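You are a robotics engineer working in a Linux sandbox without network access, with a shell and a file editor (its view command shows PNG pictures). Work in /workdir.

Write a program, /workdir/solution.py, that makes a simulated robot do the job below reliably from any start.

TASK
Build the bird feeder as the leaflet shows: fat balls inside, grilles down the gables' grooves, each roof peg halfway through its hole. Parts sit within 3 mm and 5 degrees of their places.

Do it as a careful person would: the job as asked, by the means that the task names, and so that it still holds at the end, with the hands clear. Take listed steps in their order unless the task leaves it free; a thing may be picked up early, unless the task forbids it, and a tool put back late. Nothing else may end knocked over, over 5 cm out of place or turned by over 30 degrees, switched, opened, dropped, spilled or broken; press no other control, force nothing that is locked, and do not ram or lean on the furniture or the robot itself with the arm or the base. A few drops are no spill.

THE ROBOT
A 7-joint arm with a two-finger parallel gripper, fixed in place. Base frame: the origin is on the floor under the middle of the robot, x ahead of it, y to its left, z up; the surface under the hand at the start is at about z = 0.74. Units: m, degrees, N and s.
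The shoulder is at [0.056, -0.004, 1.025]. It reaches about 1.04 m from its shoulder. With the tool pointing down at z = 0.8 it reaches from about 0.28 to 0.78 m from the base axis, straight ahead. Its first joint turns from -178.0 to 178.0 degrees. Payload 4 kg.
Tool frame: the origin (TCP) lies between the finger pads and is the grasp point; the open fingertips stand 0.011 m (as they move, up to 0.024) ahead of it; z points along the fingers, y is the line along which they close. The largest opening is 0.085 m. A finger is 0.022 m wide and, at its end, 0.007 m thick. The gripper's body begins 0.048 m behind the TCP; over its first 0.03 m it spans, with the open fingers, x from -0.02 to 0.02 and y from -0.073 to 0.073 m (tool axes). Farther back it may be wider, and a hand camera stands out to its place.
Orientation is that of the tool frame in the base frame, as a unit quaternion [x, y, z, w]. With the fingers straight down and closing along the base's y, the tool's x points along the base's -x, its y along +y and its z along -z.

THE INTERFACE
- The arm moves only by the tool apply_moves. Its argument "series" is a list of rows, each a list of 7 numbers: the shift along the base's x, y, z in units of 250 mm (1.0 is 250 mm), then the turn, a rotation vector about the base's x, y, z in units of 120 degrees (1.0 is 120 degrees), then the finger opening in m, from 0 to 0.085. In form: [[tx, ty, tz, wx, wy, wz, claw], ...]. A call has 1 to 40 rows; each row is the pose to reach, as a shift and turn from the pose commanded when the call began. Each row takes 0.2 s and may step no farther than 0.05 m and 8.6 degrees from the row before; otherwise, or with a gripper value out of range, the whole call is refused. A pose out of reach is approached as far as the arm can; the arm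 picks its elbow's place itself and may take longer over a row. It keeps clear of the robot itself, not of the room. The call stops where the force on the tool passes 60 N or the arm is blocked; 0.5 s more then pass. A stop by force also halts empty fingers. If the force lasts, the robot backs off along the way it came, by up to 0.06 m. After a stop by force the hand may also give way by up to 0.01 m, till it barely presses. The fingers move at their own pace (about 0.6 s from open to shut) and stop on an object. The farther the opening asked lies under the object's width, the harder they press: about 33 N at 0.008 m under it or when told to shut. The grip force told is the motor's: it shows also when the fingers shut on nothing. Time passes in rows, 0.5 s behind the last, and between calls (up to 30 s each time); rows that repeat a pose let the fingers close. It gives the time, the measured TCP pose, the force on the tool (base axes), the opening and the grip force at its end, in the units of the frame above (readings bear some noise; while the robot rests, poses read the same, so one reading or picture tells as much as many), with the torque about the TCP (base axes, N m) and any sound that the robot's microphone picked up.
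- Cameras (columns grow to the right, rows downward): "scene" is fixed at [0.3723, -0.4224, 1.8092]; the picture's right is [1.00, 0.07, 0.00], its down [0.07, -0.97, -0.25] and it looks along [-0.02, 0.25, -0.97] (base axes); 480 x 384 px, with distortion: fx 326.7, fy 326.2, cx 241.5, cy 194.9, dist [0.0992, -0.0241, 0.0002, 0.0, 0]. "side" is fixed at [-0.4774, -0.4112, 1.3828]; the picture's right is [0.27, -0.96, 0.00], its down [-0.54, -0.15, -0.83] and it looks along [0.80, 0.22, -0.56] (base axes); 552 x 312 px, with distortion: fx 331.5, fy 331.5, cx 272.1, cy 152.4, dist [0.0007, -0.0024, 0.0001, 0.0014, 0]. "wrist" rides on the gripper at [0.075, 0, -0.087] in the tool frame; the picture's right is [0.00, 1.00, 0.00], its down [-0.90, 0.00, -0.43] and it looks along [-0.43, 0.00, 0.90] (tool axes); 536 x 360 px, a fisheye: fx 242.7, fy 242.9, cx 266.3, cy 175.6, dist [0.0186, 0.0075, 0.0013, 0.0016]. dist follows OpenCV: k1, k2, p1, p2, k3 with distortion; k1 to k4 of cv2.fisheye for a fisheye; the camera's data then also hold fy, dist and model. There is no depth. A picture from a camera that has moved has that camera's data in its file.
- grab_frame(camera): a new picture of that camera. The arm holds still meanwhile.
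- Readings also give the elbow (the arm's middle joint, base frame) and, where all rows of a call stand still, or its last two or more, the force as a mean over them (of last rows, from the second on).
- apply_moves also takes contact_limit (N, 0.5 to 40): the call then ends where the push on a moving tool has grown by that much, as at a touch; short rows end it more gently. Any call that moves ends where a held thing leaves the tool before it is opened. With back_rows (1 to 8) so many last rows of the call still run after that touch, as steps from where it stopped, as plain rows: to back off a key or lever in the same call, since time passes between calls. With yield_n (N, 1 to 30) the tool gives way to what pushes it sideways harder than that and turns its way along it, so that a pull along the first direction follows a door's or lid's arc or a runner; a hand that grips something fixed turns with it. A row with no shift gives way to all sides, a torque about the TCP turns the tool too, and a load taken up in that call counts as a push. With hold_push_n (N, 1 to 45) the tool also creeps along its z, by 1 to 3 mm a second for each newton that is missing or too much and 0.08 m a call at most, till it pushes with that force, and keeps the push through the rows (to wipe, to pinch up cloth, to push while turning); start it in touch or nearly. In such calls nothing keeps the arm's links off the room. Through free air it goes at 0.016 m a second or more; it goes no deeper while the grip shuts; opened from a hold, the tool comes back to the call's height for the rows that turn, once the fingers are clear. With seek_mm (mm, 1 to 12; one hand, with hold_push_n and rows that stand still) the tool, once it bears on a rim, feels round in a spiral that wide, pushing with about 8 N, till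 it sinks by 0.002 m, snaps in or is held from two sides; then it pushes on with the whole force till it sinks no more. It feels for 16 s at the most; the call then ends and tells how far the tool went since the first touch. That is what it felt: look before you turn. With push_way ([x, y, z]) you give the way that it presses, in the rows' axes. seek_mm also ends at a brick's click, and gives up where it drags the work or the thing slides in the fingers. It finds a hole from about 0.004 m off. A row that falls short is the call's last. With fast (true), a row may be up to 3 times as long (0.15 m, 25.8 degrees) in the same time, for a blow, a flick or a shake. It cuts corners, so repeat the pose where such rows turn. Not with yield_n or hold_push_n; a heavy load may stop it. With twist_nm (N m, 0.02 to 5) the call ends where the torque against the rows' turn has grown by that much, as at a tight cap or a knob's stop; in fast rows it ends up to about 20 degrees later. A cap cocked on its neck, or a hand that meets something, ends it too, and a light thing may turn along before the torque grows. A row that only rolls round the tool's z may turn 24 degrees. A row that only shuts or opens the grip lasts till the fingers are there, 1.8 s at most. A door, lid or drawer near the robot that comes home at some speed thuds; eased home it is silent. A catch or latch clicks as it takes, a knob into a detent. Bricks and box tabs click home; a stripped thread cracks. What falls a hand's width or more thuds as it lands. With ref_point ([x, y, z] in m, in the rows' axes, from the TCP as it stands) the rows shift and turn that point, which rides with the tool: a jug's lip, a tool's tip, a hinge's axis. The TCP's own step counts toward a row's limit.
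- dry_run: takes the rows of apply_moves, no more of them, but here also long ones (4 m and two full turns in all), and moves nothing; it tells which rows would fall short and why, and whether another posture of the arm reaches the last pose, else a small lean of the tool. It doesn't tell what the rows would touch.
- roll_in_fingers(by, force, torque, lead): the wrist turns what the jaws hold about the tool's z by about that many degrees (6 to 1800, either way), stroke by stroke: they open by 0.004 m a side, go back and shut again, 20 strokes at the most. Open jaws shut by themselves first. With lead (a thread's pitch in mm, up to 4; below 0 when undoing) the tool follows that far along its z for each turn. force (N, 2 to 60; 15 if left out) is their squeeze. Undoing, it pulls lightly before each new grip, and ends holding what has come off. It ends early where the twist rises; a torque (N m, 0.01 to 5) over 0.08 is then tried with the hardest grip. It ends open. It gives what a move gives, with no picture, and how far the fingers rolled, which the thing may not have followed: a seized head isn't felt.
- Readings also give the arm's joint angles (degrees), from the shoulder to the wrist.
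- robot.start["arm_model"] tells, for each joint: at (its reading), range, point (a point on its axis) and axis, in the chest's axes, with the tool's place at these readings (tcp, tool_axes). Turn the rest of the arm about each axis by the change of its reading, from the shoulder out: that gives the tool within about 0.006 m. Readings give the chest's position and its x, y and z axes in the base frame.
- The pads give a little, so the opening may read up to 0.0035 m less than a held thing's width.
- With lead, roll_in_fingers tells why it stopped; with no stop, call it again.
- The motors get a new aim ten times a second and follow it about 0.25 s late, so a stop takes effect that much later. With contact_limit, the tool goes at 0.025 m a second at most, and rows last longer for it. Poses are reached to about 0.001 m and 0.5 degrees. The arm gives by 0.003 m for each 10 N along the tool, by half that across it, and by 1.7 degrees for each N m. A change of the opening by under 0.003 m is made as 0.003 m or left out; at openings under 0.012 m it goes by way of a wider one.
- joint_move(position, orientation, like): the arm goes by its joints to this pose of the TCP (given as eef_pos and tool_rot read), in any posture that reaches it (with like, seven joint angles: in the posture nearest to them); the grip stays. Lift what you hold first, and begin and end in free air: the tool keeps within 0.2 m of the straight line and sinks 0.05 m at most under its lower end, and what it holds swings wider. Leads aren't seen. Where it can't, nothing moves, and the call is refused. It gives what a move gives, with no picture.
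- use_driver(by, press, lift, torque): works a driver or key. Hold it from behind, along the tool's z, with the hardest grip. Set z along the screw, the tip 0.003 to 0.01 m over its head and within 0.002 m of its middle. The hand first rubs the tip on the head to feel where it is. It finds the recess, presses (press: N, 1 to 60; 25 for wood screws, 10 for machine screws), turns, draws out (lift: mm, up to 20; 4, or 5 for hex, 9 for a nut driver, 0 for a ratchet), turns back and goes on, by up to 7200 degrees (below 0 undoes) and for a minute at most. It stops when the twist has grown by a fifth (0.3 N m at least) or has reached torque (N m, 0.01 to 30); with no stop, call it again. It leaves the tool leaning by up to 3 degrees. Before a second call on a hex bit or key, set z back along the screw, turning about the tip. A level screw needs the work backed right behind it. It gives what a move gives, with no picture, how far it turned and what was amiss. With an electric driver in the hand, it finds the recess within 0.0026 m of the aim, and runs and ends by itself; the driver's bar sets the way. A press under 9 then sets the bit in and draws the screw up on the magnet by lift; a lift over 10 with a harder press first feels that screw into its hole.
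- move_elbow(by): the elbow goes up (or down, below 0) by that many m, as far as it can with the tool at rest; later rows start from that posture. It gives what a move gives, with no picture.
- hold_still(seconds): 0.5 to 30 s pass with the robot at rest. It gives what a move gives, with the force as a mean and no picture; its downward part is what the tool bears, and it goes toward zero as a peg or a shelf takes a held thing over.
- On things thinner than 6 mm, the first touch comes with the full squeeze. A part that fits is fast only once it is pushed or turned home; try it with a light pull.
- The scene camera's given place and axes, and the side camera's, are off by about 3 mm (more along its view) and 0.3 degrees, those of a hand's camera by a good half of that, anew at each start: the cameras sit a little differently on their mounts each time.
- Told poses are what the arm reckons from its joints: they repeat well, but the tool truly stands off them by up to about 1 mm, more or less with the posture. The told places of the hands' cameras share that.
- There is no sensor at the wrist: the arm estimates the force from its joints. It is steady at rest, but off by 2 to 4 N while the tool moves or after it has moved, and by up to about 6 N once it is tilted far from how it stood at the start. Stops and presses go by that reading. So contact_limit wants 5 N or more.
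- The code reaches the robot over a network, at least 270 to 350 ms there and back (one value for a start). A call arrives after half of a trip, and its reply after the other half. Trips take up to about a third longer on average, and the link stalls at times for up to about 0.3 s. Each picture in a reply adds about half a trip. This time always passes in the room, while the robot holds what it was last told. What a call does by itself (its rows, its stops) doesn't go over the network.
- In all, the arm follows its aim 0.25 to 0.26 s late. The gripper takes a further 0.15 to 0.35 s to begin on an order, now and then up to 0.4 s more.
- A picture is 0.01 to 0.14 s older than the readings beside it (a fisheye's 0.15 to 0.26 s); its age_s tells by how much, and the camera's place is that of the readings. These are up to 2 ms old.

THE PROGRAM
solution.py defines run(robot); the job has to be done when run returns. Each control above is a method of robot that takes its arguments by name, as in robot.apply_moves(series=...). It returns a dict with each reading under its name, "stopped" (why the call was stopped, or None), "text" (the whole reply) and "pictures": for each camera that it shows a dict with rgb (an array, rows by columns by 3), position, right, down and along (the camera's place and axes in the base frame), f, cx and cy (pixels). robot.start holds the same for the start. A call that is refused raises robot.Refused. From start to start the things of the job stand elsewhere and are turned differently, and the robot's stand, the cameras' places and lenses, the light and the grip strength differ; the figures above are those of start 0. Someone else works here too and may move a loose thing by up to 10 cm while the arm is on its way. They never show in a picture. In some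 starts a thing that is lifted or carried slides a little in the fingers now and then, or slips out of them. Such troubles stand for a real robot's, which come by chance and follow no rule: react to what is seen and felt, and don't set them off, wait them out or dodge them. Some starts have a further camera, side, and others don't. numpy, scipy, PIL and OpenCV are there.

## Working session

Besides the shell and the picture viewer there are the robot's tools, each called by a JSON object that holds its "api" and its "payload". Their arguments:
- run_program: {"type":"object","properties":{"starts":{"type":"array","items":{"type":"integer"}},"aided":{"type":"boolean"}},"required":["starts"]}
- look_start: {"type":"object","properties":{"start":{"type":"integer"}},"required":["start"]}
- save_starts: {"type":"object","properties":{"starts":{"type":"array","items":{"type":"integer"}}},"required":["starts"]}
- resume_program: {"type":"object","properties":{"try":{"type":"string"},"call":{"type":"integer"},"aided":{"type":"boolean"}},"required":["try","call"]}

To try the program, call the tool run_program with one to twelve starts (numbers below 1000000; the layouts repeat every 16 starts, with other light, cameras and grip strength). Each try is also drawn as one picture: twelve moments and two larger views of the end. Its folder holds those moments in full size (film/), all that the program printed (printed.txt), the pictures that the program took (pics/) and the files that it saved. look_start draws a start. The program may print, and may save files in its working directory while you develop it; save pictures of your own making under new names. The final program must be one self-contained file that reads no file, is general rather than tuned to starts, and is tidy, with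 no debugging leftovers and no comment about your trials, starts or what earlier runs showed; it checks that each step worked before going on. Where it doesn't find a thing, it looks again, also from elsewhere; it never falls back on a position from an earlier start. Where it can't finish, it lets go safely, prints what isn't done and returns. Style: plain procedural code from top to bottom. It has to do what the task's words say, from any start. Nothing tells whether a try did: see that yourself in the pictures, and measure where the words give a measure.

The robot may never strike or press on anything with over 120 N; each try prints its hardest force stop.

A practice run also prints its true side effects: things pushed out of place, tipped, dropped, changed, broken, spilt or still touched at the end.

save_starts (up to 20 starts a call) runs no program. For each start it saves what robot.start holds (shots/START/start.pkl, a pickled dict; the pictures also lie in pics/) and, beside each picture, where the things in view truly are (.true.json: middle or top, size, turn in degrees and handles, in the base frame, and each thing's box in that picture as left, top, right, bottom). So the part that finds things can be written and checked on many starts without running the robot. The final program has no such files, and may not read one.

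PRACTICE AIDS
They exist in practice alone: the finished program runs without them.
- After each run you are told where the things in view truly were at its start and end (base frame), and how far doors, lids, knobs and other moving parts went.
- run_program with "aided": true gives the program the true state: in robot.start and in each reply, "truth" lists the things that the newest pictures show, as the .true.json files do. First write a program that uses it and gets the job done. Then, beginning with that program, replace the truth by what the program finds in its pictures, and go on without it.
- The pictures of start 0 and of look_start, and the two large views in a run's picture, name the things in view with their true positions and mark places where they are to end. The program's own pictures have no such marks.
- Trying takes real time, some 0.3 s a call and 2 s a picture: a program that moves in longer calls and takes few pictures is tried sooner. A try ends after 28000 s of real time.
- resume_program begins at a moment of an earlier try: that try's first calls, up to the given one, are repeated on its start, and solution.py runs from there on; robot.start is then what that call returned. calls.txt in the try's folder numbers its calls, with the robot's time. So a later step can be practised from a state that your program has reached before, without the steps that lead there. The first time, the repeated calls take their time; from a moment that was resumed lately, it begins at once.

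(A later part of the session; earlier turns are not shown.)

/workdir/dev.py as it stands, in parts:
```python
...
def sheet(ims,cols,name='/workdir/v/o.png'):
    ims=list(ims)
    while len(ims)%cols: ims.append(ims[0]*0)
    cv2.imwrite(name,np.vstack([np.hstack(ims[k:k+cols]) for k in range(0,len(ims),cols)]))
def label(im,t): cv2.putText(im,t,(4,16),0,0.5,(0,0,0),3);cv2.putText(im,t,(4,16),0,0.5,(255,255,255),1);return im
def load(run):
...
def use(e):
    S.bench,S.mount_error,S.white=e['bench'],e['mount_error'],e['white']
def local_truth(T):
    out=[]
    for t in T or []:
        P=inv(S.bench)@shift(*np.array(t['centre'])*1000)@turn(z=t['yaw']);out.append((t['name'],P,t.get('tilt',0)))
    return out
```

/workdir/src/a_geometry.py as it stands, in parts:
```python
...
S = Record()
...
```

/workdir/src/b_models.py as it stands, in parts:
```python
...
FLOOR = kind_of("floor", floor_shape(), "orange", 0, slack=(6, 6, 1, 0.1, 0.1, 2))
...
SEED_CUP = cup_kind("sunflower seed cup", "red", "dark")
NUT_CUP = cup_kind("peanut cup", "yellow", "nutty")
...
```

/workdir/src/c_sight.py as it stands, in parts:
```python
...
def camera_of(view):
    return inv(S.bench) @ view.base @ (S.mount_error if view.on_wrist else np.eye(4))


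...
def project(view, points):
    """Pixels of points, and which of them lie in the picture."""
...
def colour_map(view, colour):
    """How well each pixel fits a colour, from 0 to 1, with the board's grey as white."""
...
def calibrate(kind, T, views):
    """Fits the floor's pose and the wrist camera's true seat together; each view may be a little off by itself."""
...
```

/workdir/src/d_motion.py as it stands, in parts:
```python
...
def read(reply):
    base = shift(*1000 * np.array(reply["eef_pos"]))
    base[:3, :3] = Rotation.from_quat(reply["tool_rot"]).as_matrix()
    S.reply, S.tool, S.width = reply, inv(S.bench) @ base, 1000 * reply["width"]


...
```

```bash
cd /workdir; cat src/c_sight.py
```

```text
# ---------------------------------------------------------------- pictures

MOUNT = shift(75, 0, -87.35) @ turn(y=-25.5) @ turn(z=90)


def make_view(picture, opening):
    base = shift(*1000 * np.array(picture["position"]))
    base[:3, :3] = Rotation.from_matrix(np.c_[picture["right"], picture["down"], picture["along"]]).as_matrix()
    rgb = cv2.GaussianBlur(picture["rgb"].astype(np.float32), (0, 0), 0.7)
    return Record(base=base, lens=picture, rgb=rgb, opening=opening, on_wrist=picture["model"] == "fisheye", maps={})


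def camera_of(view):
    return inv(S.bench) @ view.base @ (S.mount_error if view.on_wrist else np.eye(4))


def tool_of(view):
    return inv(S.bench) @ view.base @ inv(MOUNT)


def project(view, points):
    """Pixels of points, and which of them lie in the picture."""
    x, y, z = apply(inv(camera_of(view)), points).T
    lens, k = view.lens, view.lens["dist"]
    radius = np.hypot(x, y) + 1e-9
    angle = np.minimum(np.arctan2(radius, z), 1.4)
    if view.on_wrist:
        scale = angle * np.polyval([k[3], k[2], k[1], k[0], 1], angle ** 2) / radius
    else:
        scale = np.tan(angle) * np.polyval([k[4], k[1], k[0], 1], np.tan(angle) ** 2) / radius
    pixels = np.c_[lens["f"] * x * scale + lens["cx"], lens["fy"] * y * scale + lens["cy"]]
    height, width = view.rgb.shape[:2]
    inside = (pixels > 3).all(axis=1) & (pixels < (width - 4, height - 4)).all(axis=1)
    return pixels, inside & (angle < (1.03 if view.on_wrist else 0.8))


def sample(image, pixels):
    pixels = pixels.astype(np.float32)
    return cv2.remap(image, pixels[..., 0], pixels[..., 1], cv2.INTER_LINEAR)


def moved_planes(T, planes):
    return [p @ inv(T) for p in planes]


def hand_planes(view):
    if not view.on_wrist:
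        return []
    if "hand" not in view.maps:
        view.maps["hand"] = [planes_of(points) for points in finger_solids(view.opening) + PALM[:1]]
    return moved_planes(tool_of(view), view.maps["hand"])


def hidden(points, eye, blockers, grow):
    """Which points a convex blocker, grown by so many mm, hides from the eye."""
    if not blockers or not len(points):
        return np.zeros(len(points), bool)
    planes, starts = np.vstack(blockers), np.cumsum([0] + [len(p) for p in blockers[:-1]])
    rate = (points - eye) @ planes[:, :3].T + 1e-9
    crossing = (grow - planes[:, :3] @ eye - planes[:, 3]) / rate
    enter = np.maximum.reduceat(np.where(rate < 0, crossing, 0), starts, axis=1)
    leave = np.minimum.reduceat(np.where(rate > 0, crossing, 1), starts, axis=1)
    return (np.maximum(enter, 0) < np.minimum(leave, 1)).any(axis=1)


def ramp(value, low, high):
    return np.clip((value - low) / (high - low), 0, 1)


def colour_map(view, colour):
    """How well each pixel fits a colour, from 0 to 1, with the board's grey as white."""
    if colour not in view.maps:
        red, green, blue = np.log(cv2.GaussianBlur(view.rgb, (0, 0), 0.6) / S.white + 0.03).transpose(2, 0, 1)
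        warm, sallow = red - green, 2 * green - red - blue
        view.maps[colour] = {
            "green": lambda: ramp(warm, -0.08, -0.25),
            "red": lambda: ramp(sallow, -0.25, -0.55),
            "yellow": lambda: ramp(sallow, 0.22, 0.55),
            "nutty": lambda: ramp(warm, 0.25, 0.38) * ramp(abs(sallow), 0.4, 0.22),
            "dark": lambda: ramp(green, -0.5, -0.9) * ramp(abs(sallow), 0.6, 0.35),
            "orange": lambda: ramp(warm, 0.2, 0.32) * ramp(abs(sallow), 0.35, 0.22),
            "pale": lambda: (ramp(sallow, 0.03, 0.09) * ramp(sallow, 0.45, 0.3) * ramp(warm, 0.02, 0.08)
                             * ramp(warm, 0.38, 0.28) * ramp(green, -1.6, -1.1)),
            "grey": lambda: ramp(np.hypot(warm, green - blue), 0.35, 0.15),
            "mesh": lambda: cv2.GaussianBlur(ramp(abs(green - cv2.GaussianBlur(green, (0, 0), 2.5)), 0.01, 0.06)
                                             * cv2.erode(colour_map(view, "grey"), np.ones((5, 5))), (0, 0), 1.5),
        }[colour]().astype(np.float32)
    return view.maps[colour]


def visible_edges(kind, T, view, others):
    """Edge samples that a view shows of a part at T, in the part's frame, and which are on its outline."""
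    eye = camera_of(view)[:3, 3]
    own_eye, edges = apply(inv(T), eye), kind.shape.edges
    sight = (own_eye - edges[:, :3]) / norm(own_eye - edges[:, :3], axis=1)[:, None]
    one, two = (sight * edges[:, 6:9]).sum(axis=1), (sight * edges[:, 9:12]).sum(axis=1)
    bend = (edges[:, 6:9] * edges[:, 9:12]).sum(axis=1)
    outline = one * two < 0
    crease = (np.minimum(one, two) > 0.08) & ((bend < 0.87) | (bend > 0.99999))
    keep = (outline | crease) & (abs((sight * edges[:, 3:6]).sum(axis=1)) < 0.995)
    edges, outline = edges[keep], outline[keep]
    points = apply(T, edges[:, :3])
    keep = project(view, points)[1] & ~hidden(edges[:, :3], own_eye, kind.shape.planes, -0.3)
    keep &= ~hidden(points, eye, hand_planes(view), 0.8) & ~hidden(points, eye, others, -0.5)
    return edges[keep], outline[keep]


def match_edges(kind, T, view, edges, outline, width):
    """For each sample: its place, its pixels per mm across the edge, the offset seen and the trust in it."""
    points, R = apply(T, edges[:, :3]), T[:3, :3]
    pixels = project(view, points)[0]
    slopes = np.stack([project(view, points + 0.1 * axis)[0] - pixels for axis in np.eye(3)], axis=2) / 0.1
    along = np.einsum("nij,nj->ni", slopes, edges[:, 3:6] @ R.T)
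    along /= norm(along, axis=1)[:, None] + 1e-9
    across = np.c_[along[:, 1], -along[:, 0]]
    gain = np.einsum("nij,ni->nj", slopes, across)
    outward = np.where((gain * ((edges[:, 6:9] + edges[:, 9:12]) @ R.T)).sum(axis=1) < 0, -1, 1)[:, None]
    across, gain = across * outward, gain * outward
    steps = np.arange(-2 * width - 3, 2 * width + 3.1, 0.5)
    strip = pixels[:, None] + steps[None, :, None] * across[:, None]
    profile = sum(sample(view.rgb, strip + k * along[:, None]) for k in (-1.5, 0, 1.5)) / 3
    tint = sample(colour_map(view, kind.colour), strip)
    contrast = norm(profile[:, 2:] - profile[:, :-2], axis=2)[:, 2:-2] / S.white.mean()
    before, here, after = contrast[:, :-2], contrast[:, 1:-1], contrast[:, 2:]
    peak = (here > before) & (here >= after)
    offset = steps[4:-4] + peak * 0.25 * (before - after) / np.minimum(before - 2 * here + after, -1e-9)
    inner, outer = tint[:, :-8], tint[:, 8:]
    fitting = np.where(outline[:, None] & (kind.colour != "grey"), inner * (1 - 0.6 * outer), np.maximum(inner, outer))
    trust = peak * here ** 2 / (here ** 2 + 0.04 ** 2) * (0.1 + 0.9 * fitting) * np.exp(-(offset / width) ** 2 / 4)
    best = (trust * np.sqrt(here) * np.exp(-(offset / width) ** 2 / 4)).argmax(axis=1)
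    index = np.arange(len(best))
    return points, gain, offset[index, best], trust[index, best]


def fit(kind, T, views, spread, frame=None, others=(), widths=(5, 3.5, 2.5, 1.7, 1.2, 0.9, 0.9)):
    """Moves a part's pose until its edges lie on those in the views.

    spread is how far it may be off along and about the axes of frame. Gives the pose and the share of edges seen."""
    frame = shift(*T[:3, 3]) if frame is None else frame
    total, support, shown = np.zeros(6), 0.0, []
    for step, width in enumerate(widths):
        if step % 3 == 0:
            shown = [(view, *visible_edges(kind, T, view, list(others))) for view in views]
        matches = [match_edges(kind, T, *entry, width) for entry in shown if len(entry[1])]
        if sum(len(m[0]) for m in matches) < 6:
            return T, 0.0
        points, gain, offset, trust = (np.concatenate(column) for column in zip(*matches))
        gain = gain @ frame[:3, :3]
        rows = np.c_[gain, np.radians(np.cross(apply(inv(frame), points), gain))]
        weight = trust * min(1.0, 100 / len(trust)) / max(1.0, width / 2) ** 2
        stiffness = 1 / np.square(spread)
        change = np.linalg.solve((rows.T * weight) @ rows + np.diag(stiffness),
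                                 (rows.T * weight) @ offset - stiffness * total)
        total += change
        T = frame @ shift(*change[:3]) @ turn(*change[3:]) @ inv(frame) @ T
        support = trust.sum() / (len(trust) + 5)
    return T, support


def calibrate(kind, T, views):
    """Fits the floor's pose and the wrist camera's true seat together; each view may be a little off by itself."""
    total, stiffness = np.zeros(12), 1 / np.square([9, 9, 9, 0.1, 0.1, 3, 1.5, 1.5, 2, 0.2, 0.2, 0.2])
    scatter = np.diag(1 / np.square([0.3, 0.3, 0.3, 0.06, 0.06, 0.06]))
    for width in (4, 3, 2, 1.5, 1, 1, 0.8, 0.8):
        normal, pull = np.diag(stiffness), -stiffness * total
        for view in views:
            edges, outline = visible_edges(kind, T, view, [])
            if len(edges) < 30:
                continue
            points, gain, offset, trust = match_edges(kind, T, view, edges, outline, width)
            camera = camera_of(view)
            turned = gain @ camera[:3, :3]
            rows = np.c_[gain, np.radians(np.cross(points - T[:3, 3], gain)),
                         -turned, -np.radians(np.cross(apply(inv(camera), points), turned))]
            square, side = (rows.T * trust) @ rows, (rows.T * trust) @ offset
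            slack = square[:, 6:] @ inv(square[6:, 6:] + scatter)
            normal, pull = normal + square - slack @ square[6:], pull + side - slack @ side[6:]
        change = np.linalg.solve(normal, pull)
        total += change
        T = nudge(T, change[:6])
        S.mount_error = S.mount_error @ shift(*change[6:9]) @ turn(*change[9:])
    return T


def without(view, image, solids):
    """A copy of an image with the solids' pixels set to 0."""
    image = image.copy()
    for points in solids:
        pixels, inside = project(view, (points[:, None] + points[::1 + len(points) // 16]).reshape(-1, 3) / 2)
        if inside.any():
            cv2.fillConvexPoly(image, cv2.convexHull(pixels.round().astype(np.int32)), 0)
    return image


def clear_of_hand(view):
    """1 where a picture shows the room, 0 where it shows the gripper."""
    if "clear" not in view.maps:
        hand = placed(tool_of(view), finger_solids(view.opening) + PALM[:1]) if view.on_wrist else []
        view.maps["clear"] = without(view, np.ones(view.rgb.shape[:2], np.float32), hand)
    return view.maps["clear"]


def from_above(views, images, xs, ys, z):
    """The mean of the views' images over a level grid, and how many views see each cell."""
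    gx, gy = np.meshgrid(xs, ys)
    total, count = 0.0, 0.0
    for view, image in zip(views, images):
        pixels, inside = project(view, np.c_[gx.ravel(), gy.ravel(), np.full(gx.size, z)])
        pixels = pixels.reshape(*gx.shape, 2)
        weight = inside.reshape(gx.shape) * sample(clear_of_hand(view), pixels)
        total, count = total + weight * sample(image, pixels), count + weight
    return (total / (count + 1e-6)).astype(np.float32), count


def floor_guesses(views):
    """Likely poses of the wooden floor on its grey board, seen in the base frame, the best first."""
    xs, ys = np.arange(-300, 1100, 5.0), np.arange(-900, 900, 5.0)
    u, v = np.meshgrid(np.arange(-300, 301, 5), np.arange(-300, 301, 5))
    tones = [np.log((view.rgb[..., 1] + 8) / (view.rgb[..., 2] + 8)) for view in views]
    tone, count = from_above(views, [np.clip(t - np.median(t), -0.4, 0.4) for t in tones], xs, ys, -8)
    guesses = []
    for yaw in range(0, 180, 3):
        x, y = apply(turn(z=-yaw), np.c_[u.ravel(), v.ravel(), np.zeros(u.size)]).T[:2].reshape(2, *u.shape)
        wood = (abs(x) < 156) & (abs(y) < 76)
        rim = (abs(x) < 200) & (abs(y) < 120) & ((abs(x) > 168) | (abs(y) > 88))
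        score = cv2.filter2D(tone, -1, (wood / wood.sum() - rim / rim.sum()).astype(np.float32)) * (count > 0.5)
        row, column = np.unravel_index(score.argmax(), score.shape)
        away = bearing((xs[column], ys[row])) - 90
        guesses.append((score.max(), shift(xs[column], ys[row]) @ turn(z=away + wrap(2 * (yaw - away)) / 2)))
    return [T for _, T in sorted(guesses, key=lambda guess: -guess[0])]


def board_white(view, floor):
    """The board's colour, read along the floor's near side."""
    points = [(x, y, BOARD) for x in range(-190, 150, 6) for y in range(-125, -94, 6)]
    pixels, inside = project(view, apply(floor, points))
    inside &= sample(clear_of_hand(view), pixels[None])[0] > 0.5
    return np.median(sample(view.rgb, pixels[None])[0][inside], axis=0) if inside.sum() > 40 else None


def probes(kind, R):
    """Points just inside and just beside the outline that a part turned by R shows from above, with their weights."""
    corners = apply(R, kind.shape.points)
    low, high = corners.min(axis=0), corners.max(axis=0)
    points = np.random.default_rng(0).uniform(low - (12, 12, 0), high + (12, 12, 0), (30000, 3))
    depth = np.max([depth_in(planes, points) for planes in moved_planes(R, kind.shape.planes)], axis=0)
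    outline = ConvexHull(corners[:, :2]).equations
    beyond = (points[:, :2] @ outline[:, :2].T + outline[:, 2]).max(axis=1)
    inside = points[(depth > 1) & (beyond > -12)][:60]
    beside = points[(beyond > 4) & (depth > -12) & (points[:, 2] > low[2] + min(0.5 * (high[2] - low[2]), 70) - 20)][:60]
    weights = np.r_[np.full(len(inside), 1 / len(inside)), np.full(len(beside), -0.8 / len(beside))]
    return np.vstack([inside, beside]), weights


def likely_places(kind, views, known):
    """Resting poses at which the views show the part's colour inside it and not around it, the best first."""
    cell, pad = 4, 32
    xs, ys = np.arange(-440.0, 560, cell), np.arange(-290.0, 150, cell)
    colour = "mesh" if kind.colour == "grey" else kind.colour
    images = [without(view, colour_map(view, colour), known) for view in views]
    layers, poses = {}, []
    best, choice = np.zeros((len(ys), len(xs)), np.float32), np.zeros((len(ys), len(xs)), int)
    for rest in kind.rests:
        points, weights = probes(kind, rest)
        lowest, reach = apply(rest, kind.shape.points)[:, 2].min(), norm(points[:, :2], axis=1).max()
        for yaw, level in product(np.arange(0, kind.period if rest[2, 2] > 0.9 else 360, max(3, 360 / reach)), kind.levels):
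            poses.append(shift(z=level - lowest) @ turn(z=yaw) @ rest)
            score = np.zeros_like(best)
            cells = np.round(apply(poses[-1] @ inv(rest), points) / cell).astype(int)
            for (i, j, k), weight in zip(cells, weights.astype(np.float32)):
                if k not in layers:
                    mean, count = from_above(views, images, xs, ys, k * cell)
                    layers[k] = np.pad(mean * count / (count + 0.5), pad + 2)
                score += weight * layers[k][pad + 2 + j:, pad + 2 + i:][:len(ys), :len(xs)]
            choice[score > best] = len(poses) - 1
            best = np.maximum(best, score)
    places = []
    while len(places) < 7 and best.max() > 0.08:
        row, column = np.unravel_index(best.argmax(), best.shape)
        places.append((best.max(), shift(xs[column], ys[row]) @ poses[choice[row, column]]))
        cv2.circle(best, (int(column), int(row)), 6, 0, -1)
    return places


def filling_share(kind, T, views):
    """How well the colour in a cup's mouth fits its seeds."""
    points, shares = apply(T, np.vstack([ring((0, 0, 12), r, count=8) for r in (4, 9)])), []
    for view in views:
        pixels, inside = project(view, points)
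        sight = camera_of(view)[:3, 3] - points[0]
        if inside.all() and sight @ T[:3, 2] > 0.45 * norm(sight):
            shares.append(sample(colour_map(view, kind.filling), pixels[None]).mean())
    return max(shares, default=0.6)


def best_fit(kind, T, views, others, slack, frame=None, tries=8):
    """The best of many fits begun around T. slack is how far it may be off, in the axes of frame or its own."""
    random, best = np.random.default_rng(1), (T, -1.0)
    for round_ in range(2):
        centre = best[0]
        own = centre if frame is None else frame
        steps = [np.zeros(6)] + list(random.normal(size=(tries - 1, 6)) * slack / (1 + round_))
        starts = [own @ shift(*step[:3]) @ turn(*step[3:]) @ inv(own) @ centre for step in steps]
        for start in starts + [centre @ twin for twin in kind.twins]:
            pose, support = fit(kind, start, views, np.add(slack, 0.02), start if frame is None else frame, others)
            support *= 0.3 + 0.7 * min(1, 1.5 * filling_share(kind, pose, views)) if kind.filling else 1
            if support > best[1]:
                best = pose, support
    return best
```

```bash
cd /workdir; cat src/d_motion.py; cat build.py dev.py tail_log.py tail_data.py t_search.py
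```

```text
# ---------------------------------------------------------------- moving the arm

SHOULDER, UPPER_ARM, FOREARM, WRIST = np.array([60.0, 0.0, 1025.0]), 420.8, 314.3, 309.5
ROOM = [box(-405, 900, -265, 400, -100, TABLE), box(-370, 370, -225, 115, TABLE, BOARD),
        np.vstack([rectangle(-190, 350, 122, 400, TABLE), rectangle(-190, 350, 270, 400, 235)]),
        box(-700, -485, -900, 500, -100, 900)]


class Trouble(Exception):
    """A step didn't go as planned."""


def angles_of(T):
    """The heading, lean and roll of a tool pose; the heading runs through the turns that the wrist can make."""
    pointing = T[:3, 2]
    axis = np.cross(-Z, pointing)
    swing = axis / (norm(axis) + 1e-9) * np.degrees(np.arccos(np.clip(-pointing[2], -1, 1)))
    heading = bearing(-(turn(*-swing) @ T)[:3, 0])
    wrist = T[:3, 3] - WRIST * pointing
    inward = 270 + wrap(bearing(apply(inv(S.bench), SHOULDER) - wrist) - 270)
    roll, lean, _ = apply(turn(z=-heading), swing)
    return np.array([inward + wrap(heading - inward), -lean, roll])


def posture(T):
    """The joint angles that reach a tool pose with the elbow up, or None if it's too near a limit."""
    B = S.bench @ T
    wrist = B[:3, 3] - WRIST * B[:3, 2] - SHOULDER
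    span = norm(wrist)
    if not 262 < span < 716:
        return None
    elbow = np.degrees(np.arccos((span ** 2 - UPPER_ARM ** 2 - FOREARM ** 2) / (2 * UPPER_ARM * FOREARM)))
    shoulder = np.degrees(np.arccos(wrist[2] / span)
                          - np.arccos((UPPER_ARM ** 2 + span ** 2 - FOREARM ** 2) / (2 * UPPER_ARM * span)))
    hand = (turn(z=bearing(wrist)) @ turn(y=shoulder + elbow))[:3, :3].T @ B[:3, :3]
    twist, bend = bearing(hand[:, 2]), np.degrees(np.arccos(np.clip(hand[2, 2], -1, 1)))
    spin = wrap(180 - bearing((-hand[2, 0], hand[2, 1])))
    if not 12 < bend < 112 or abs(twist) > 85 or abs(spin) > 165:
        return None
    return [bearing(wrist), shoulder, 0.0, elbow, -twist, bend, spin]


def read(reply):
    base = shift(*1000 * np.array(reply["eef_pos"]))
    base[:3, :3] = Rotation.from_quat(reply["tool_rot"]).as_matrix()
    S.reply, S.tool, S.width = reply, inv(S.bench) @ base, 1000 * reply["width"]


def pose_along(steps, T):
    """The pose on a chain of steps that lies nearest to T."""
    poses = [nudge(A, difference(A, B) * share) for A, B in zip(steps, steps[1:])
             for share in np.linspace(0, 1, 2 + int(8 * norm(difference(A, B))))]
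    return min(poses, key=lambda P: norm(difference(P, T)))


def move(*targets, opening=None, pace=40.0, rest=0, **options):
    """Goes straight from pose to pose, so many mm a row. Gives None, or why it stopped short."""
    S.opening = S.opening if opening is None else float(np.clip(opening, 0, 85))
    steps = [S.aim]
    for target in targets or [S.aim]:
        start, way = steps[-1], difference(steps[-1], target)
        count = int(max(1, np.ceil(norm(way[:3]) / pace), np.ceil(norm(way[3:]) / min(8, pace / 4))))
        steps += [nudge(start, way * k / count) for k in range(1, count + 1)]
    steps += steps[-1:] * rest
    for first in range(0, len(steps) - 1, 20):
        chain = [S.aim] + steps[first + 1:first + 21]
        rows = [difference(S.bench @ S.aim, S.bench @ T) / (250, 250, 250, 120, 120, 120) for T in chain[1:]]
        read(S.robot.apply_moves(series=[row.tolist() + [S.opening / 1000] for row in rows], **options))
        error = difference(chain[-1], S.tool)
        if S.reply["stopped"] and "contact_limit" in options and norm(S.reply["ft_force"]) < 45:
            S.aim = pose_along(chain, S.tool)
        elif S.reply["stopped"] or norm(error) > 4:
            S.aim = S.tool
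        else:
            S.aim = chain[-1]
            continue
        return S.reply["stopped"] or "the arm fell short"
    return None


def surroundings(without=()):
    """Everything on the bench that the hand must keep clear of."""
    solids = ROOM + S.racks
    for part in S.parts:
        if part.pose is not None and part is not S.held and not any(part is other for other in without):
            solids = solids + placed(part.pose, part.kind.hulls)
    return obstacle_set(solids)


def carried_solids():
    return hand_solids(S.width) + (placed(S.grip, S.held.kind.hulls) if S.held else [])


def route(A, B, obstacles):
    """The lowest, shortest way from A to B that keeps its distance from everything, or None."""
    solids, start, end = carried_solids(), angles_of(A), angles_of(B)
    length = max(norm(B[:3, 3] - A[:3, 3]), 2.5 * norm(end - start), 1.0)
    margins = [min(15.0, clearance(T, solids, obstacles) - 1.5) for T in (A, B)]
    detours = product((0, 20, 45, 75, 110, 150, 200), (0, -50, -100, -160), (0.35, 0.1, 0.0))
    for up, aside, slope in sorted(detours, key=lambda d: 1.5 * d[0] - d[1] - 20 * d[2]):
        marks = [(0, 0), (slope, 1), (1 - slope, 1), (1, 0)]
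        path, rise = [], np.array([0, aside, up])
        for leg, ((s0, b0), (s1, b1)) in enumerate(zip(marks, marks[1:])):
            count = int(np.ceil(np.hypot((s1 - s0) * length, (b1 - b0) * norm(rise)) / 18))
            path += [(s0 + (s1 - s0) * k / count, b0 + (b1 - b0) * k / count) for k in range(1, count + 1)]
        poses = [shift(*A[:3, 3] + s * (B[:3, 3] - A[:3, 3]) + b * rise) @ facing(*start + s * (end - start))
                 for s, b in path]
        needs = [min([15.0] + [m + 0.25 * norm(difference(T, E)) for m, E in zip(margins, (A, B))]) for T in poses]
        if all(posture(T) for T in poses[len(poses) // 4:]) and all(
                clearance(T, solids, obstacles) > need for T, need in zip(poses, needs)):
            return poses[:-1][1::2] + [B]
    return None


def travel(target, opening=None):
    path = route(S.aim, target, surroundings())
    if path is None:
        raise Trouble("no free way")
    stopped = move(*path, opening=opening)
    if stopped:
        raise Trouble(stopped)


def look(camera="wrist"):
    return make_view(S.robot.grab_frame(camera=camera)["pictures"][camera], S.width)


def look_at(point, distance, heading=270, lean=0, roll=0):
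    """A wrist picture of a point, from about so far beyond the fingers, as near that way as the arm can stand."""
    obstacles, solids = surroundings(), carried_solids()
    changes = product((0, 40, 90), (0, -25, 25, -50, 50), (0, -12, 12, -25, 25, -38, 38), (0, -12, 12, -25, 25))
    for farther, *change in sorted(changes, key=lambda c: norm(np.multiply(c, (0.4, 0.6, 1, 1)))):
        T = shift(*point) @ facing(*np.add((heading, lean, roll), change)) @ shift(-35, 0, -distance - farther)
        if posture(T) and clearance(T, solids, obstacles) > 16 and route(S.aim, T, obstacles):
            travel(T)
            return look()
    raise Trouble("no place to look from")

import sys,glob
s=''.join(open(f).read() for f in sorted(glob.glob('/workdir/src/*.py')))
for t in sys.argv[1:]: s+=open(f'/workdir/tail_{t}.py').read()
open('/workdir/solution.py','w').write(s); compile(s,'s','exec'); print(len(s.splitlines()),'lines')
import sys,pickle,glob,time,json,os
for f in sorted(glob.glob('/workdir/src/*.py')): exec(compile(open(f).read(),f,'exec'))
np.set_printoptions(suppress=True,linewidth=200,precision=2)
def p6(T): return np.r_[T[:3,3],Rotation.from_matrix(T[:3,:3]).as_rotvec(degrees=True)].round(2)
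def overlay(view,items,scale=2,crop=None,hand=False,gain=None):
    g=gain or 150/S.white.mean()
    im=cv2.resize(np.clip(view.lens['rgb'][...,::-1]*g,0,255).astype(np.uint8),None,fx=scale,fy=scale,interpolation=cv2.INTER_CUBIC)
    P=lambda u:tuple(np.round((u*scale+(scale-1)/2)*8).astype(int))
    allp=[]
    for it in items:
        kind,T=it[:2];others=it[2] if len(it)>2 else []
        e,o=visible_edges(kind,T,view,others)
        if not len(e): continue
        pts,gain_,off,tr=match_edges(kind,T,view,e,o,1.0);uv=project(view,pts)[0];allp.append(uv)
        for u,w in zip(uv,tr): cv2.circle(im,P(u),9,(0,255,255) if w>.4 else (255,0,255),-1,cv2.LINE_AA,3)
    if hand:
        for s in finger_solids(view.opening)+PALM[:1]:
            e=shape([s]).edges;uv,ok=project(view,apply(tool_of(view),e[:,:3]))
            for u in uv[ok]: cv2.circle(im,P(u),8,(255,255,0),-1,cv2.LINE_AA,3)
    if crop:
        c=(np.vstack(allp).min(0)+np.vstack(allp).max(0))/2*scale if allp else np.array(im.shape[1::-1])/2
        im=cv2.getRectSubPix(im,crop,tuple(map(float,c.round())))
    return im
def sheet(ims,cols,name='/workdir/v/o.png'):
    ims=list(ims)
    while len(ims)%cols: ims.append(ims[0]*0)
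    cv2.imwrite(name,np.vstack([np.hstack(ims[k:k+cols]) for k in range(0,len(ims),cols)]))
def label(im,t): cv2.putText(im,t,(4,16),0,0.5,(0,0,0),3);cv2.putText(im,t,(4,16),0,0.5,(255,255,255),1);return im
def load(run):
    d=sorted(glob.glob(f'/workdir/runs/{run}'))[-1];out=[]
    with open(d+'/log.pkl','rb') as f:
        while True:
            try: e=pickle.load(f)
            except EOFError: break
            if 'pic' in e:
                p=dict(e['pic']);p['rgb']=cv2.imdecode(p['rgb'],1);e['view']=make_view(p,e['opening'])
            out.append(e)
    return out
def use(e):
    S.bench,S.mount_error,S.white=e['bench'],e['mount_error'],e['white']
def local_truth(T):
    out=[]
    for t in T or []:
        P=inv(S.bench)@shift(*np.array(t['centre'])*1000)@turn(z=t['yaw']);out.append((t['name'],P,t.get('tilt',0)))
    return out

# ---- development logging
import pickle, time, traceback
np.set_printoptions(suppress=True, linewidth=220, precision=2)
def p6(T): return np.r_[T[:3, 3], Rotation.from_matrix(T[:3, :3]).as_rotvec(degrees=True)].round(2)
LOG = Record(n=0, truth={}, tag='')
def dump(**k):
    with open('log.pkl', 'ab') as f: pickle.dump(k, f)
def state():
    return dict(bench=S.bench, mount_error=S.mount_error, white=getattr(S, 'white', None), grip=getattr(S, 'grip', None),
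                held=S.parts.index(S.held) if S.held and False else next((i for i, p in enumerate(S.parts) if p is S.held), None),
                parts=[(p.kind.name, p.pose) for p in S.parts], racks=S.racks)
class Spy:
    def __init__(self, robot): self.robot = robot; self.start = robot.start; self.Refused = robot.Refused
    def __getattr__(self, name):
        def call(**k):
            r = getattr(self.robot, name)(**k); LOG.n += 1
            if name == 'grab_frame':
                pic = dict(r['pictures'][k['camera']]); pic['rgb'] = cv2.imencode('.png', pic['rgb'])[1]
                LOG.last = r.get('truth')
                dump(call=LOG.n, pic=pic, opening=S.width, truth=r.get('truth'), tag=LOG.tag, **state())
            elif r.get('stopped') or 'sound' in r['text'].lower() or 'heard' in r['text'].lower():
                print(f'   [{LOG.n}]', r['text'][:330].replace('\n', ' '))
            return r
        return call
def run(robot):
    robot = Spy(robot)
    S.robot, S.bench, S.mount_error, S.parts, S.held, S.racks = robot, shift(z=776), np.eye(4), [], None, []
    read(robot.start); S.aim, S.opening = S.tool, 85.0
    floor = Record(name='floor', shape=floor_shape(), colour='orange'); floor.hulls = floor.shape.solids
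    views = [make_view(p, S.width) for p in robot.start['pictures'].values()]
    G = floor_guesses(views)[0]
    S.bench = S.bench @ G; read(robot.start); S.aim = S.tool
    print('bench', p6(S.bench))
    T = shift(0, -120, 250) @ facing(270)
    high = shift(*T[:3, 3]) @ shift(*-S.aim[:3, 3]) @ S.aim
    print(move(shift(z=max(0, 250 - S.aim[2, 3])) @ S.aim, high))
    B = S.bench @ T
    read(robot.joint_move(position=(B[:3, 3] / 1000).tolist(), orientation=Rotation.from_matrix(B[:3, :3]).as_quat().tolist(), like=[float(q) for q in posture(T)]))
    S.aim = T
    print(np.round(posture(T)), S.reply['joint angles'])
    S.racks = [box(-400, -190, -260, 115, -24, 140), box(-400, 560, -260, 115, -24, 45)]
    v = look(); S.white = board_white(v, np.eye(4))
    F, s = fit(floor, np.eye(4), [v], (15, 15, 4, .1, .1, 4), widths=(12, 9, 7, 5, 3.5, 2.5, 1.7, 1.2, .9)); print(p6(F), s, S.white)
    S.bench = S.bench @ shift(F[0, 3], F[1, 3]) @ turn(z=bearing(F[:3, 0])); S.aim = inv(shift(F[0, 3], F[1, 3]) @ turn(z=bearing(F[:3, 0]))) @ S.aim
    views = [v]
    for point, d, h, l, r in [((-60, -90, -10), 200, 180, 0, 0), ((-280, -60, -10), 200, 180, 10, 0), ((-270, -130, -10), 200, 270, -15, 0), ((-250, -20, -10), 200, 300, -25, 0),
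                              ((0, -170, -10), 170, 270, 0, 0), ((300, -150, -10), 190, 270, 0, 0), ((330, -60, -10), 190, 360, 0, 0),
                              ((60, 0, 0), 100, 360, 0, 0), ((-40, 0, 0), 100, 360, 15, 0), ((0, 0, 0), 90, 270, -25, 0), ((-70, 0, 0), 90, 180, -5, 0), ((50, 0, 0), 110, 180, 30, 0)]:
        t = time.time()
        views.append(look_at(point, d, h, l, r))
        print(point, p6(S.aim)[:3], angles_of(S.aim), 'err', difference(S.aim, S.tool), np.round(posture(S.aim)), np.round(S.reply['joint angles']), round(time.time() - t, 1))
    F = calibrate(floor, np.eye(4), views); print('floor', p6(F), 'mount', p6(S.mount_error))
    look('scene')
    if abs(robot.start['eef_pos'][1] - 0.025) < 1e-3:
        S.racks = []
        for w in (0, 10, 40, 70, 85):
            move(shift(0, -35, 45) @ facing(270), opening=w, rest=4)
            look()
            print(move(shift(0, -35, 0) @ facing(270), pace=2, contact_limit=8)); r = robot.hold_still(seconds=1); read(r)
            print('touch', w, S.width, p6(S.tool)[:3], r['ft_force'], fingertip(w))
        move(shift(0, -35, 45) @ facing(270))
exec(open('dev.py').read())
I=np.eye(4)
names={'red feeder roof':ROOF,'green gable':GABLE,'fat ball':BALL,'long perch':PERCH,'short roof peg':PEG,'wire grille':GRILLE,'sunflower seed cup':SEED_CUP,'peanut cup':NUT_CUP}
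OFF={'red feeder roof':10,'green gable':-62.5}
for run in sys.argv[2:]:
    L=load('008_start'+run)[:13];use(L[-1]);V=[e['view'] for e in L];F=calibrate(FLOOR,I,V)
    TT={}
    for e in L:
        for n,P,t in local_truth(e['truth']): TT[(n,*P[:3,3].round())]=(n,P@shift(z=OFF.get(n,0)),t)
    print('==',run)
    known=[]
    for nm,k in names.items():
        tr=[(P,t) for n,P,t in TT.values() if n==nm]
        if sys.argv[1]=='all' or any(x in nm for x in sys.argv[1].split(',')):
          t=time.time();pl=likely_places(k,V[:8],[h for c,h in known if c==k.colour]);o=[]
          for sc,P in pl[:len(tr)+2]:
            W=sorted([v for v in V[:8] if project(v,P[None,:3,3])[1][0]],key=lambda v:norm(camera_of(v)[:3,3]-P[:3,3]))[:4]
            Q,s=best_fit(k,P,W,[],k.slack,tries=6)
            d,tl=min(tr,key=lambda T:norm(T[0][:2,3]-Q[:2,3])) if tr else (I,0)
            ang=f"t{np.degrees(np.arccos(Q[2,2])):.0f}/{tl:.0f}" if k.filling else f"y{wrap(bearing(Q[:3,0])-bearing(d[:3,0])):.0f}" if k is not BALL else ''
            o.append(f"{sc:.2f}/{s:.2f} "+(f"*{(Q-d)[:3,3].round(1)}{ang}" if norm((Q-d)[:2,3])<20 else str(Q[:2,3].astype(int))))
          print(k.name[-6:].ljust(6),f'{time.time()-t:.0f}s',' | '.join(o).replace('  ',' ').replace('  ',' ').replace('[ ','['))
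        for P,_ in tr: known+=[(k.colour,h) for h in placed(P,k.hulls)]
```

View /workdir/start0/pics/000_scene.png

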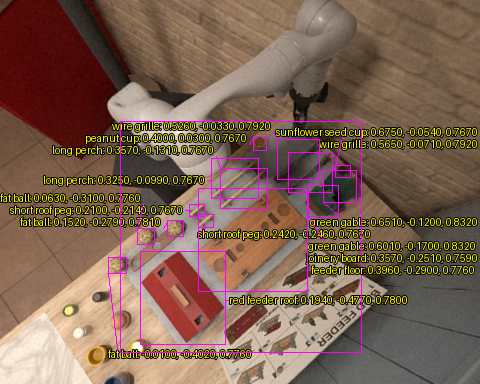

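```bash
cd /workdir; sed -i 's/cell, pad = 4, 32/cell, pad = 4, 38/' src/c_sight.py; (python t_search.py roof,gable,grille,cup 0 101 104 105 106 107 > /tmp/a.txt 2>&1 &  python t_search.py roof,gable,grille,cup 111 113 114 118 119 125 > /tmp/b.txt 2>&1; wait); cat /tmp/a.txt /tmp/b.txt
```

```text
== 0
roof   1s 0.74/0.68 *[0.5 -0.5 1.1]y-0 | 0.55/0.50 *[3.7 -0.8 0. ]y2 | 0.48/0.67 *[0.6 -0.5 1.1]y-0
gable  1s 0.55/0.48 *[-1.3 -0.1 -1.4]y-179 | 0.51/0.43 *[-1.8 1.2 1.1]y-179 | 0.44/0.46 *[-0.5 -0.9 -3. ]y180 | 0.40/0.25 [-251 118]
of peg 1s 0.82/0.56 *[0.9 -2. 1. ]y180 | 0.78/0.59 *[0.8 -2.1 0.4]y1 | 0.49/0.25 [40 -183] | 0.47/0.50 *[3.7 -5. -9.4]y-179
grille 1s 0.24/0.44 *[11.9 -0.5 -0.9]y-0 | 0.24/0.46 *[-12.5 -2.6 -0.8]y1 | 0.22/0.48 *[1.4 -0. -0.4]y0 | 0.22/0.57 *[0.4 -2.1 0.8]y0
ed cup 1s 0.51/0.27 [212 136] | 0.48/0.35 *[-0.7 -1.5 -0.7]t90/0 | 0.39/0.45 [106 134]
ut cup 1s 0.71/0.55 [542 -43] | 0.67/0.41 [523 -47] | 0.60/0.18 [-305 38]
== 101
roof   1s 0.75/0.73 *[0.5 0.2 -0.3]y-0 | 0.56/0.72 *[0.7 0.2 -0.4]y-0 | 0.47/0.73 *[0.5 0.2 -0.1]y-0
gable  1s 0.56/0.66 *[-0.5 0.7 -1.2]y-179 | 0.48/0.54 *[-0.7 -0.5 4.5]y-179 | 0.43/0.65 *[-0.6 0.4 -1.5]y-179 | 0.40/0.24 [-254 110]
of peg 1s 0.79/0.61 *[0.8 -1.1 -3.9]y180 | 0.76/0.63 *[1.5 -0.1 -2.9]y180 | 0.48/0.51 *[9.2 -6.1 -24.7]y-180 | 0.46/0.31 [40 -140]
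grille 1s 0.27/0.60 *[1. -0.9 -0.9]y0 | 0.25/0.58 *[15. 0.9 -2.6]y0 | 0.24/0.59 *[1.2 -1.1 -1.4]y1 | 0.24/0.49 *[8.9 0.1 0.7]y174
ed cup 1s 0.82/0.69 *[-1.9 0.1 -2.8]t40/39 | 0.61/0.68 *[-1.7 0. -2.6]t40/39 | 0.55/0.29 [240 129]
ut cup 1s 0.79/0.41 *[0. -1.2 -3.7]t158/91 | 0.74/0.58 [537 -39] | 0.66/0.59 [527 -41]
== 104
roof   1s 0.75/0.74 *[0.4 1.2 -1.8]y-0 | 0.56/0.70 *[0.5 1.2 -1.8]y0 | 0.47/0.74 *[0.4 1.2 -1.6]y-0
gable  1s 0.50/0.56 *[-1.1 1. -1.3]y180 | 0.46/0.29 [-239 75] | 0.42/0.55 *[-1. 0.6 -1.8]y180 | 0.40/0.18 [-316 64]
of peg 1s 0.81/0.67 *[0.5 -0.1 -2.8]y-179 | 0.77/0.66 *[0.2 -0. -1.8]y0 | 0.47/0.40 *[17.1 -2.8 -12.8]y179 | 0.46/0.32 *[18.7 -0. -4.9]y-179
grille 1s 0.28/0.65 *[0.1 0.4 -0.8]y0 | 0.26/0.58 *[12.9 1.3 -2. ]y-0 | 0.24/0.61 *[0.1 1.4 -1.8]y0 | 0.23/0.62 *[-0.3 0.5 -0.6]y0
ed cup 1s 0.66/0.48 *[0.2 2. 0.9]t106/36 | 0.59/0.35 [214 128] | 0.51/0.40 *[10.6 -3.7 18.8]t154/36
ut cup 1s 0.72/0.59 [544 -41] | 0.67/0.72 *[-0.8 0. -0.8]t24/25 | 0.61/0.48 [524 -44]
== 105
roof   1s 0.79/0.78 *[0.2 0.6 0.4]y0 | 0.59/0.51 *[4.1 0.4 -0.5]y3 | 0.52/0.78 *[0.1 0.5 0.4]y1
gable  1s 0.58/0.72 *[-0.8 1.4 -0.3]y-180 | 0.52/0.71 *[-0.6 1.3 0.5]y0 | 0.44/0.50 *[-1.1 1. -4.5]y180 | 0.41/0.26 [-251 111]
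of peg 1s 0.79/0.66 *[0.4 -0.5 -1.3]y-180 | 0.78/0.66 *[0.4 0.1 1. ]y1 | 0.48/0.51 *[4.2 -3.6 -12.6]y-180 | 0.44/0.35 *[18.9 -0.1 -4. ]y-179
grille 1s 0.29/0.67 *[0.6 -0.2 0.6]y0 | 0.27/0.65 *[-0.2 1.4 0.1]y-0 | 0.27/0.66 *[-0.2 0.8 -1.1]y-0 | 0.25/0.64 *[7.8 -0.2 0.3]y-0
ed cup 1s 0.79/0.78 *[-2. -0.6 -2.3]t37/35 | 0.53/0.78 *[-1.8 -0.4 -2. ]t37/35 | 0.52/0.46 [132 131]
ut cup 1s 0.74/0.46 [540 -46] | 0.65/0.73 *[0.7 -0.7 0.7]t26/26 | 0.64/0.53 [521 -46]
== 106
roof   1s 0.75/0.74 *[0.1 1. -2.6]y-0 | 0.56/0.68 *[0.2 1.1 -2.6]y0 | 0.48/0.74 *[-0. 1.1 -2.3]y-0
gable  2s 0.56/0.66 *[-2.1 1.9 -2.5]y-180 | 0.48/0.54 *[-1.8 0.2 4.5]y180 | 0.43/0.65 *[-1.9 1.6 -2.5]y-180 | 0.41/0.21 [-318 68]
of peg 1s 0.82/0.65 *[-0.2 -0.1 -5.1]y180 | 0.79/0.70 *[-0.1 0.6 -5.5]y-179 | 0.51/0.32 [43 -139] | 0.50/0.56 *[2.7 1. -3. ]y-180
grille 1s 0.29/0.58 *[13.5 1.6 -2.7]y-0 | 0.27/0.65 *[-0.9 0.6 -1.6]y0 | 0.26/0.63 *[-1.2 1.6 -2.7]y-0 | 0.23/0.65 *[-0.9 0.6 -1.6]y0
ed cup 1s 0.61/0.69 *[-3.2 1. -2.8]t2/0 | 0.48/0.68 *[-2.9 1.3 -2.4]t4/0 | 0.38/0.42 [92 147]
ut cup 1s 0.74/0.48 [538 -41] | 0.64/0.52 [524 -43] | 0.61/0.27 [-308 36]
== 107
roof   1s 0.74/0.69 *[0.4 -0.2 0.5]y-0 | 0.56/0.52 *[4. -0.3 -0.7]y2 | 0.46/0.69 *[0.4 -0.2 0.6]y-0
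gable  2s 0.59/0.56 *[-0.8 0.3 -1.1]y180 | 0.51/0.48 *[-0.6 -0.7 3.4]y180 | 0.45/0.54 *[-1. -0.1 -1.6]y180 | 0.40/0.43 *[-1.5 -0.1 -0.2]y-180
of peg 1s 0.80/0.58 *[0.6 -1.3 -1.5]y-179 | 0.78/0.58 *[0.6 -1.8 -1.5]y179 | 0.48/0.55 *[-1.2 -0.7 3.3]y0 | 0.47/0.27 [43 -187]
grille 1s 0.25/0.51 *[12.1 0.3 -1.3]y-0 | 0.25/0.56 *[1. -1.2 0. ]y0 | 0.23/0.55 *[0.1 0.2 -0.7]y-0 | 0.23/0.57 *[0.9 -1.3 0.6]y0
ed cup 1s 0.71/0.58 *[-1.4 -1.5 -1.6]t40/36 | 0.50/0.36 [117 135] | 0.49/0.29 [209 137]
ut cup 1s 0.74/0.58 [543 -43] | 0.63/0.47 [525 -46] | 0.58/0.51 [460 17]
== 111
roof   1s 0.74/0.74 *[1.4 0.2 0.1]y-0 | 0.56/0.54 *[4.9 0.2 -1.1]y2 | 0.47/0.74 *[1.4 0.2 0.1]y-0
gable  2s 0.59/0.72 *[0.3 1.5 -0.9]y-180 | 0.50/0.59 *[0.2 -0.2 4.4]y-180 | 0.45/0.45 *[-0. 0.9 -3.9]y179 | 0.40/0.56 *[-0.1 1. 0.4]y-180
of peg 1s 0.82/0.70 *[0.5 -0.1 -2.4]y180 | 0.78/0.70 *[0.1 -0. -2.1]y179 | 0.50/0.38 *[16.4 -3. -10.5]y178 | 0.49/0.33 [432 -70]
grille 1s 0.28/0.64 *[8. 0.3 0. ]y-0 | 0.25/0.66 *[0.8 0.3 -0.1]y0 | 0.25/0.57 *[15.2 1.3 -2.2]y0 | 0.23/0.61 *[0.4 1.1 -1.5]y180
ed cup 1s 0.53/0.40 *[6.1 -1. 5.5]t91/0 | 0.49/0.31 [286 138] | 0.48/0.39 [241 132]
ut cup 1s 0.75/0.49 [537 -44] | 0.64/0.73 [462 18] | 0.63/0.51 [520 -47]
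== 113
roof   1s 0.75/0.72 *[1.2 0. -0.2]y-0 | 0.56/0.72 *[1.2 0.2 -0.1]y-0 | 0.46/0.72 *[1.2 0. -0.2]y-0
gable  2s 0.55/0.58 *[-0.1 0.1 -0.9]y-180 | 0.49/0.35 *[-1. 0.9 8.4]y-178 | 0.45/0.31 *[-0.4 -6. -3.4]y179 | 0.40/0.18 *[-5.3 -0.2 -0.8]y54
of peg 1s 0.80/0.61 *[0.7 -0.9 -2.2]y180 | 0.77/0.64 *[1. -0.7 -2.1]y180 | 0.47/0.49 *[4.9 -3.9 -13. ]y-180 | 0.44/0.58 *[1. -1.4 -3.6]y-0
grille 1s 0.25/0.57 *[2.2 -1. -0.8]y0 | 0.25/0.54 *[14.2 -0. -1.7]y-0 | 0.24/0.51 *[15.7 2.3 -2.2]y3 | 0.24/0.57 *[0.2 0.2 -0.8]y0
ed cup 1s 0.60/0.46 *[-2.2 -1.9 -3.7]t90/0 | 0.56/0.31 [228 126] | 0.54/0.28 [269 128]
ut cup 1s 0.73/0.60 [539 -42] | 0.64/0.55 [528 -44] | 0.60/0.23 [-300 32]
== 114
roof   1s 0.71/0.73 *[-0.2 0.3 0.2]y-180 | 0.53/0.38 *[5.2 0.2 3.9]y-176 | 0.45/0.73 *[-0.2 0.3 0.1]y-180
gable  2s 0.57/0.73 *[-0.5 -0.2 -0.9]y-180 | 0.49/0.56 *[-0.5 -1.9 5.8]y0 | 0.44/0.72 *[-0.6 -0.3 -1.4]y-180 | 0.40/0.59 *[-1.1 0.2 -0.7]y-179
of peg 1s 0.78/0.62 *[0.6 -1.3 -2.9]y179 | 0.74/0.65 *[0.7 -0.9 -2.3]y-0 | 0.43/0.44 *[-11.4 -4.4 -13.2]y1 | 0.42/0.55 *[5.7 -5. -16.3]y-179
grille 1s 0.29/0.66 *[1.1 -1.1 -0.6]y0 | 0.28/0.67 *[7.5 -0.3 -1.4]y-0 | 0.26/0.71 *[0.4 -0.3 -1.3]y180 | 0.25/0.60 *[0. -1.2 -0.6]y1
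ed cup 1s 0.64/0.68 *[0.4 -1.4 -0.9]t22/24 | 0.39/0.53 *[3.9 3. 6.8]t28/24 | 0.37/0.21 [231 143]
ut cup 1s 0.74/0.47 [538 -37] | 0.64/0.58 [522 -42] | 0.62/0.32 [-306 33]
== 118
roof   1s 0.73/0.68 *[0. 0.1 0. ]y-0 | 0.55/0.67 *[-0. 0.2 0.1]y-0 | 0.47/0.34 *[-6.7 0.2 0.7]y-4
gable  2s 0.58/0.64 *[-1.1 0.9 -0.1]y-179 | 0.52/0.64 *[-0.9 0.6 1.7]y0 | 0.44/0.55 *[-1. 1. -2.8]y-180 | 0.40/0.46 *[-1. 0.5 0.8]y-179
of peg 1s 0.79/0.63 *[0.1 -0.1 1.3]y-179 | 0.79/0.65 *[-0. -0.7 -1.8]y180 | 0.52/0.25 [444 -59] | 0.49/0.34 [-210 44]
grille 1s 0.30/0.57 *[-0.6 1.4 -0.4]y-0 | 0.27/0.57 *[-0.5 1.3 -0.6]y-0 | 0.27/0.52 *[0. -2.3 -0. ]y0 | 0.24/0.52 *[0.1 -2.4 -0.1]y0
ed cup 1s 0.74/0.64 *[-2.9 1. -3.1]t28/23 | 0.61/0.52 *[4.5 -2.2 6.8]t90/23 | 0.57/0.31 [221 131]
ut cup 1s 0.77/0.52 [539 -42] | 0.67/0.40 [529 -46] | 0.62/0.30 [-308 34]
== 119
roof   1s 0.72/0.71 *[-0.8 -0.3 0.9]y-0 | 0.56/0.44 *[5.4 -0.4 -1.4]y4 | 0.46/0.71 *[-0.8 -0.4 1. ]y0
gable  1s 0.58/0.66 *[-0.7 -1.6 0.6]y-180 | 0.53/0.71 *[-1.1 -1.2 0.7]y1 | 0.43/0.45 *[-0.8 -3.4 -4. ]y180 | 0.42/0.30 [-247 101]
of peg 1s 0.79/0.64 *[0.2 -1.1 2.8]y-180 | 0.76/0.59 *[-0.6 -0.9 0.7]y-180 | 0.53/0.29 [437 -62] | 0.49/0.35 [-210 47]
grille 1s 0.30/0.60 *[0.6 -0.8 -0.7]y0 | 0.28/0.59 *[1.1 -1.4 -0.2]y-0 | 0.27/0.58 *[6.9 -1.8 -0.3]y-0 | 0.24/0.60 *[0.8 -0.8 -2.2]y-0
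ed cup 1s 0.58/0.65 *[0.1 -2.1 1.2]t3/0 | 0.50/0.40 [118 138] | 0.43/0.37 [200 119]
ut cup 1s 0.76/0.56 [540 -42] | 0.66/0.57 [527 -45] | 0.64/0.43 *[1.6 -0.9 1.9]t90/25
== 125
roof   1s 0.76/0.75 *[2. 1.4 -1.6]y-0 | 0.56/0.61 *[3.1 1.3 -2.2]y1 | 0.48/0.75 *[1.9 1.3 -1.5]y-0
gable  2s 0.57/0.68 *[-0.5 1.6 -3. ]y-180 | 0.50/0.55 *[-0.3 0.6 2.8]y0 | 0.43/0.67 *[-0.4 1.2 -3.5]y-180 | 0.40/0.26 [-250 108]
of peg 1s 0.80/0.71 *[1.8 -0.2 -4.1]y-179 | 0.80/0.71 *[1.2 0.7 -4.2]y-179 | 0.48/0.70 *[1.6 -0.3 -4.6]y0 | 0.47/0.66 *[2.5 -0.3 -5. ]y-179
grille 1s 0.30/0.59 *[14.1 1.4 -1.2]y0 | 0.29/0.63 *[-0.3 1.4 -1.2]y-0 | 0.28/0.67 *[0.4 0.2 -1.2]y-0 | 0.25/0.65 *[0.5 0. -0.7]y0
ed cup 1s 0.60/0.46 *[-2. 0.2 -4.9]t84/0 | 0.54/0.30 [257 128] | 0.53/0.32 [218 123]
ut cup 1s 0.73/0.49 [540 -42] | 0.63/0.52 [528 -43] | 0.58/0.68 [458 19]
```

```bash
cd /workdir; cat > t_cups.py <<'E'
exec(open('dev.py').read())
I=np.eye(4);ims=[]
for run in '0 101 104 105 106 107 111 113 114 118 119 125'.split():
    L=load('008_start'+run)[:13];use(L[-1]);V=[e['view'] for e in L];F=calibrate(FLOOR,I,V)
    TT={}
    for e in L:
        for n,P,t in local_truth(e['truth']): TT[n]=(P,t)
    for nm,k in (('peanut cup',NUT_CUP),('sunflower seed cup',SEED_CUP)):
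        P,t=TT[nm]
        W=sorted([v for v in V[:8] if project(v,P[None,:3,3])[1][0]],key=lambda v:norm(camera_of(v)[:3,3]-P[:3,3]))[:2]
        row=[]
        for v in W:
            c=tuple(map(float,project(v,P[None,:3,3])[0][0]))
            im=cv2.getRectSubPix(np.clip(v.lens['rgb'][...,::-1]*150/S.white.mean(),0,255).astype(np.uint8),(64,64),c)
            row.append(im)
        m=cv2.getRectSubPix(colour_map(W[0],k.colour),(64,64),tuple(map(float,project(W[0],P[None,:3,3])[0][0])))
        f=cv2.getRectSubPix(colour_map(W[0],k.filling),(64,64),tuple(map(float,project(W[0],P[None,:3,3])[0][0])))
        row.append((np.dstack([f,m,m])*255).astype(np.uint8))
        ims.append(label(cv2.resize(np.hstack(row),None,fx=2,fy=2,interpolation=cv2.INTER_CUBIC),f'{run} {P[:3,3].round()} {t}'))
sheet(ims,4)
E
python t_cups.py
```

```text
(no output)
```

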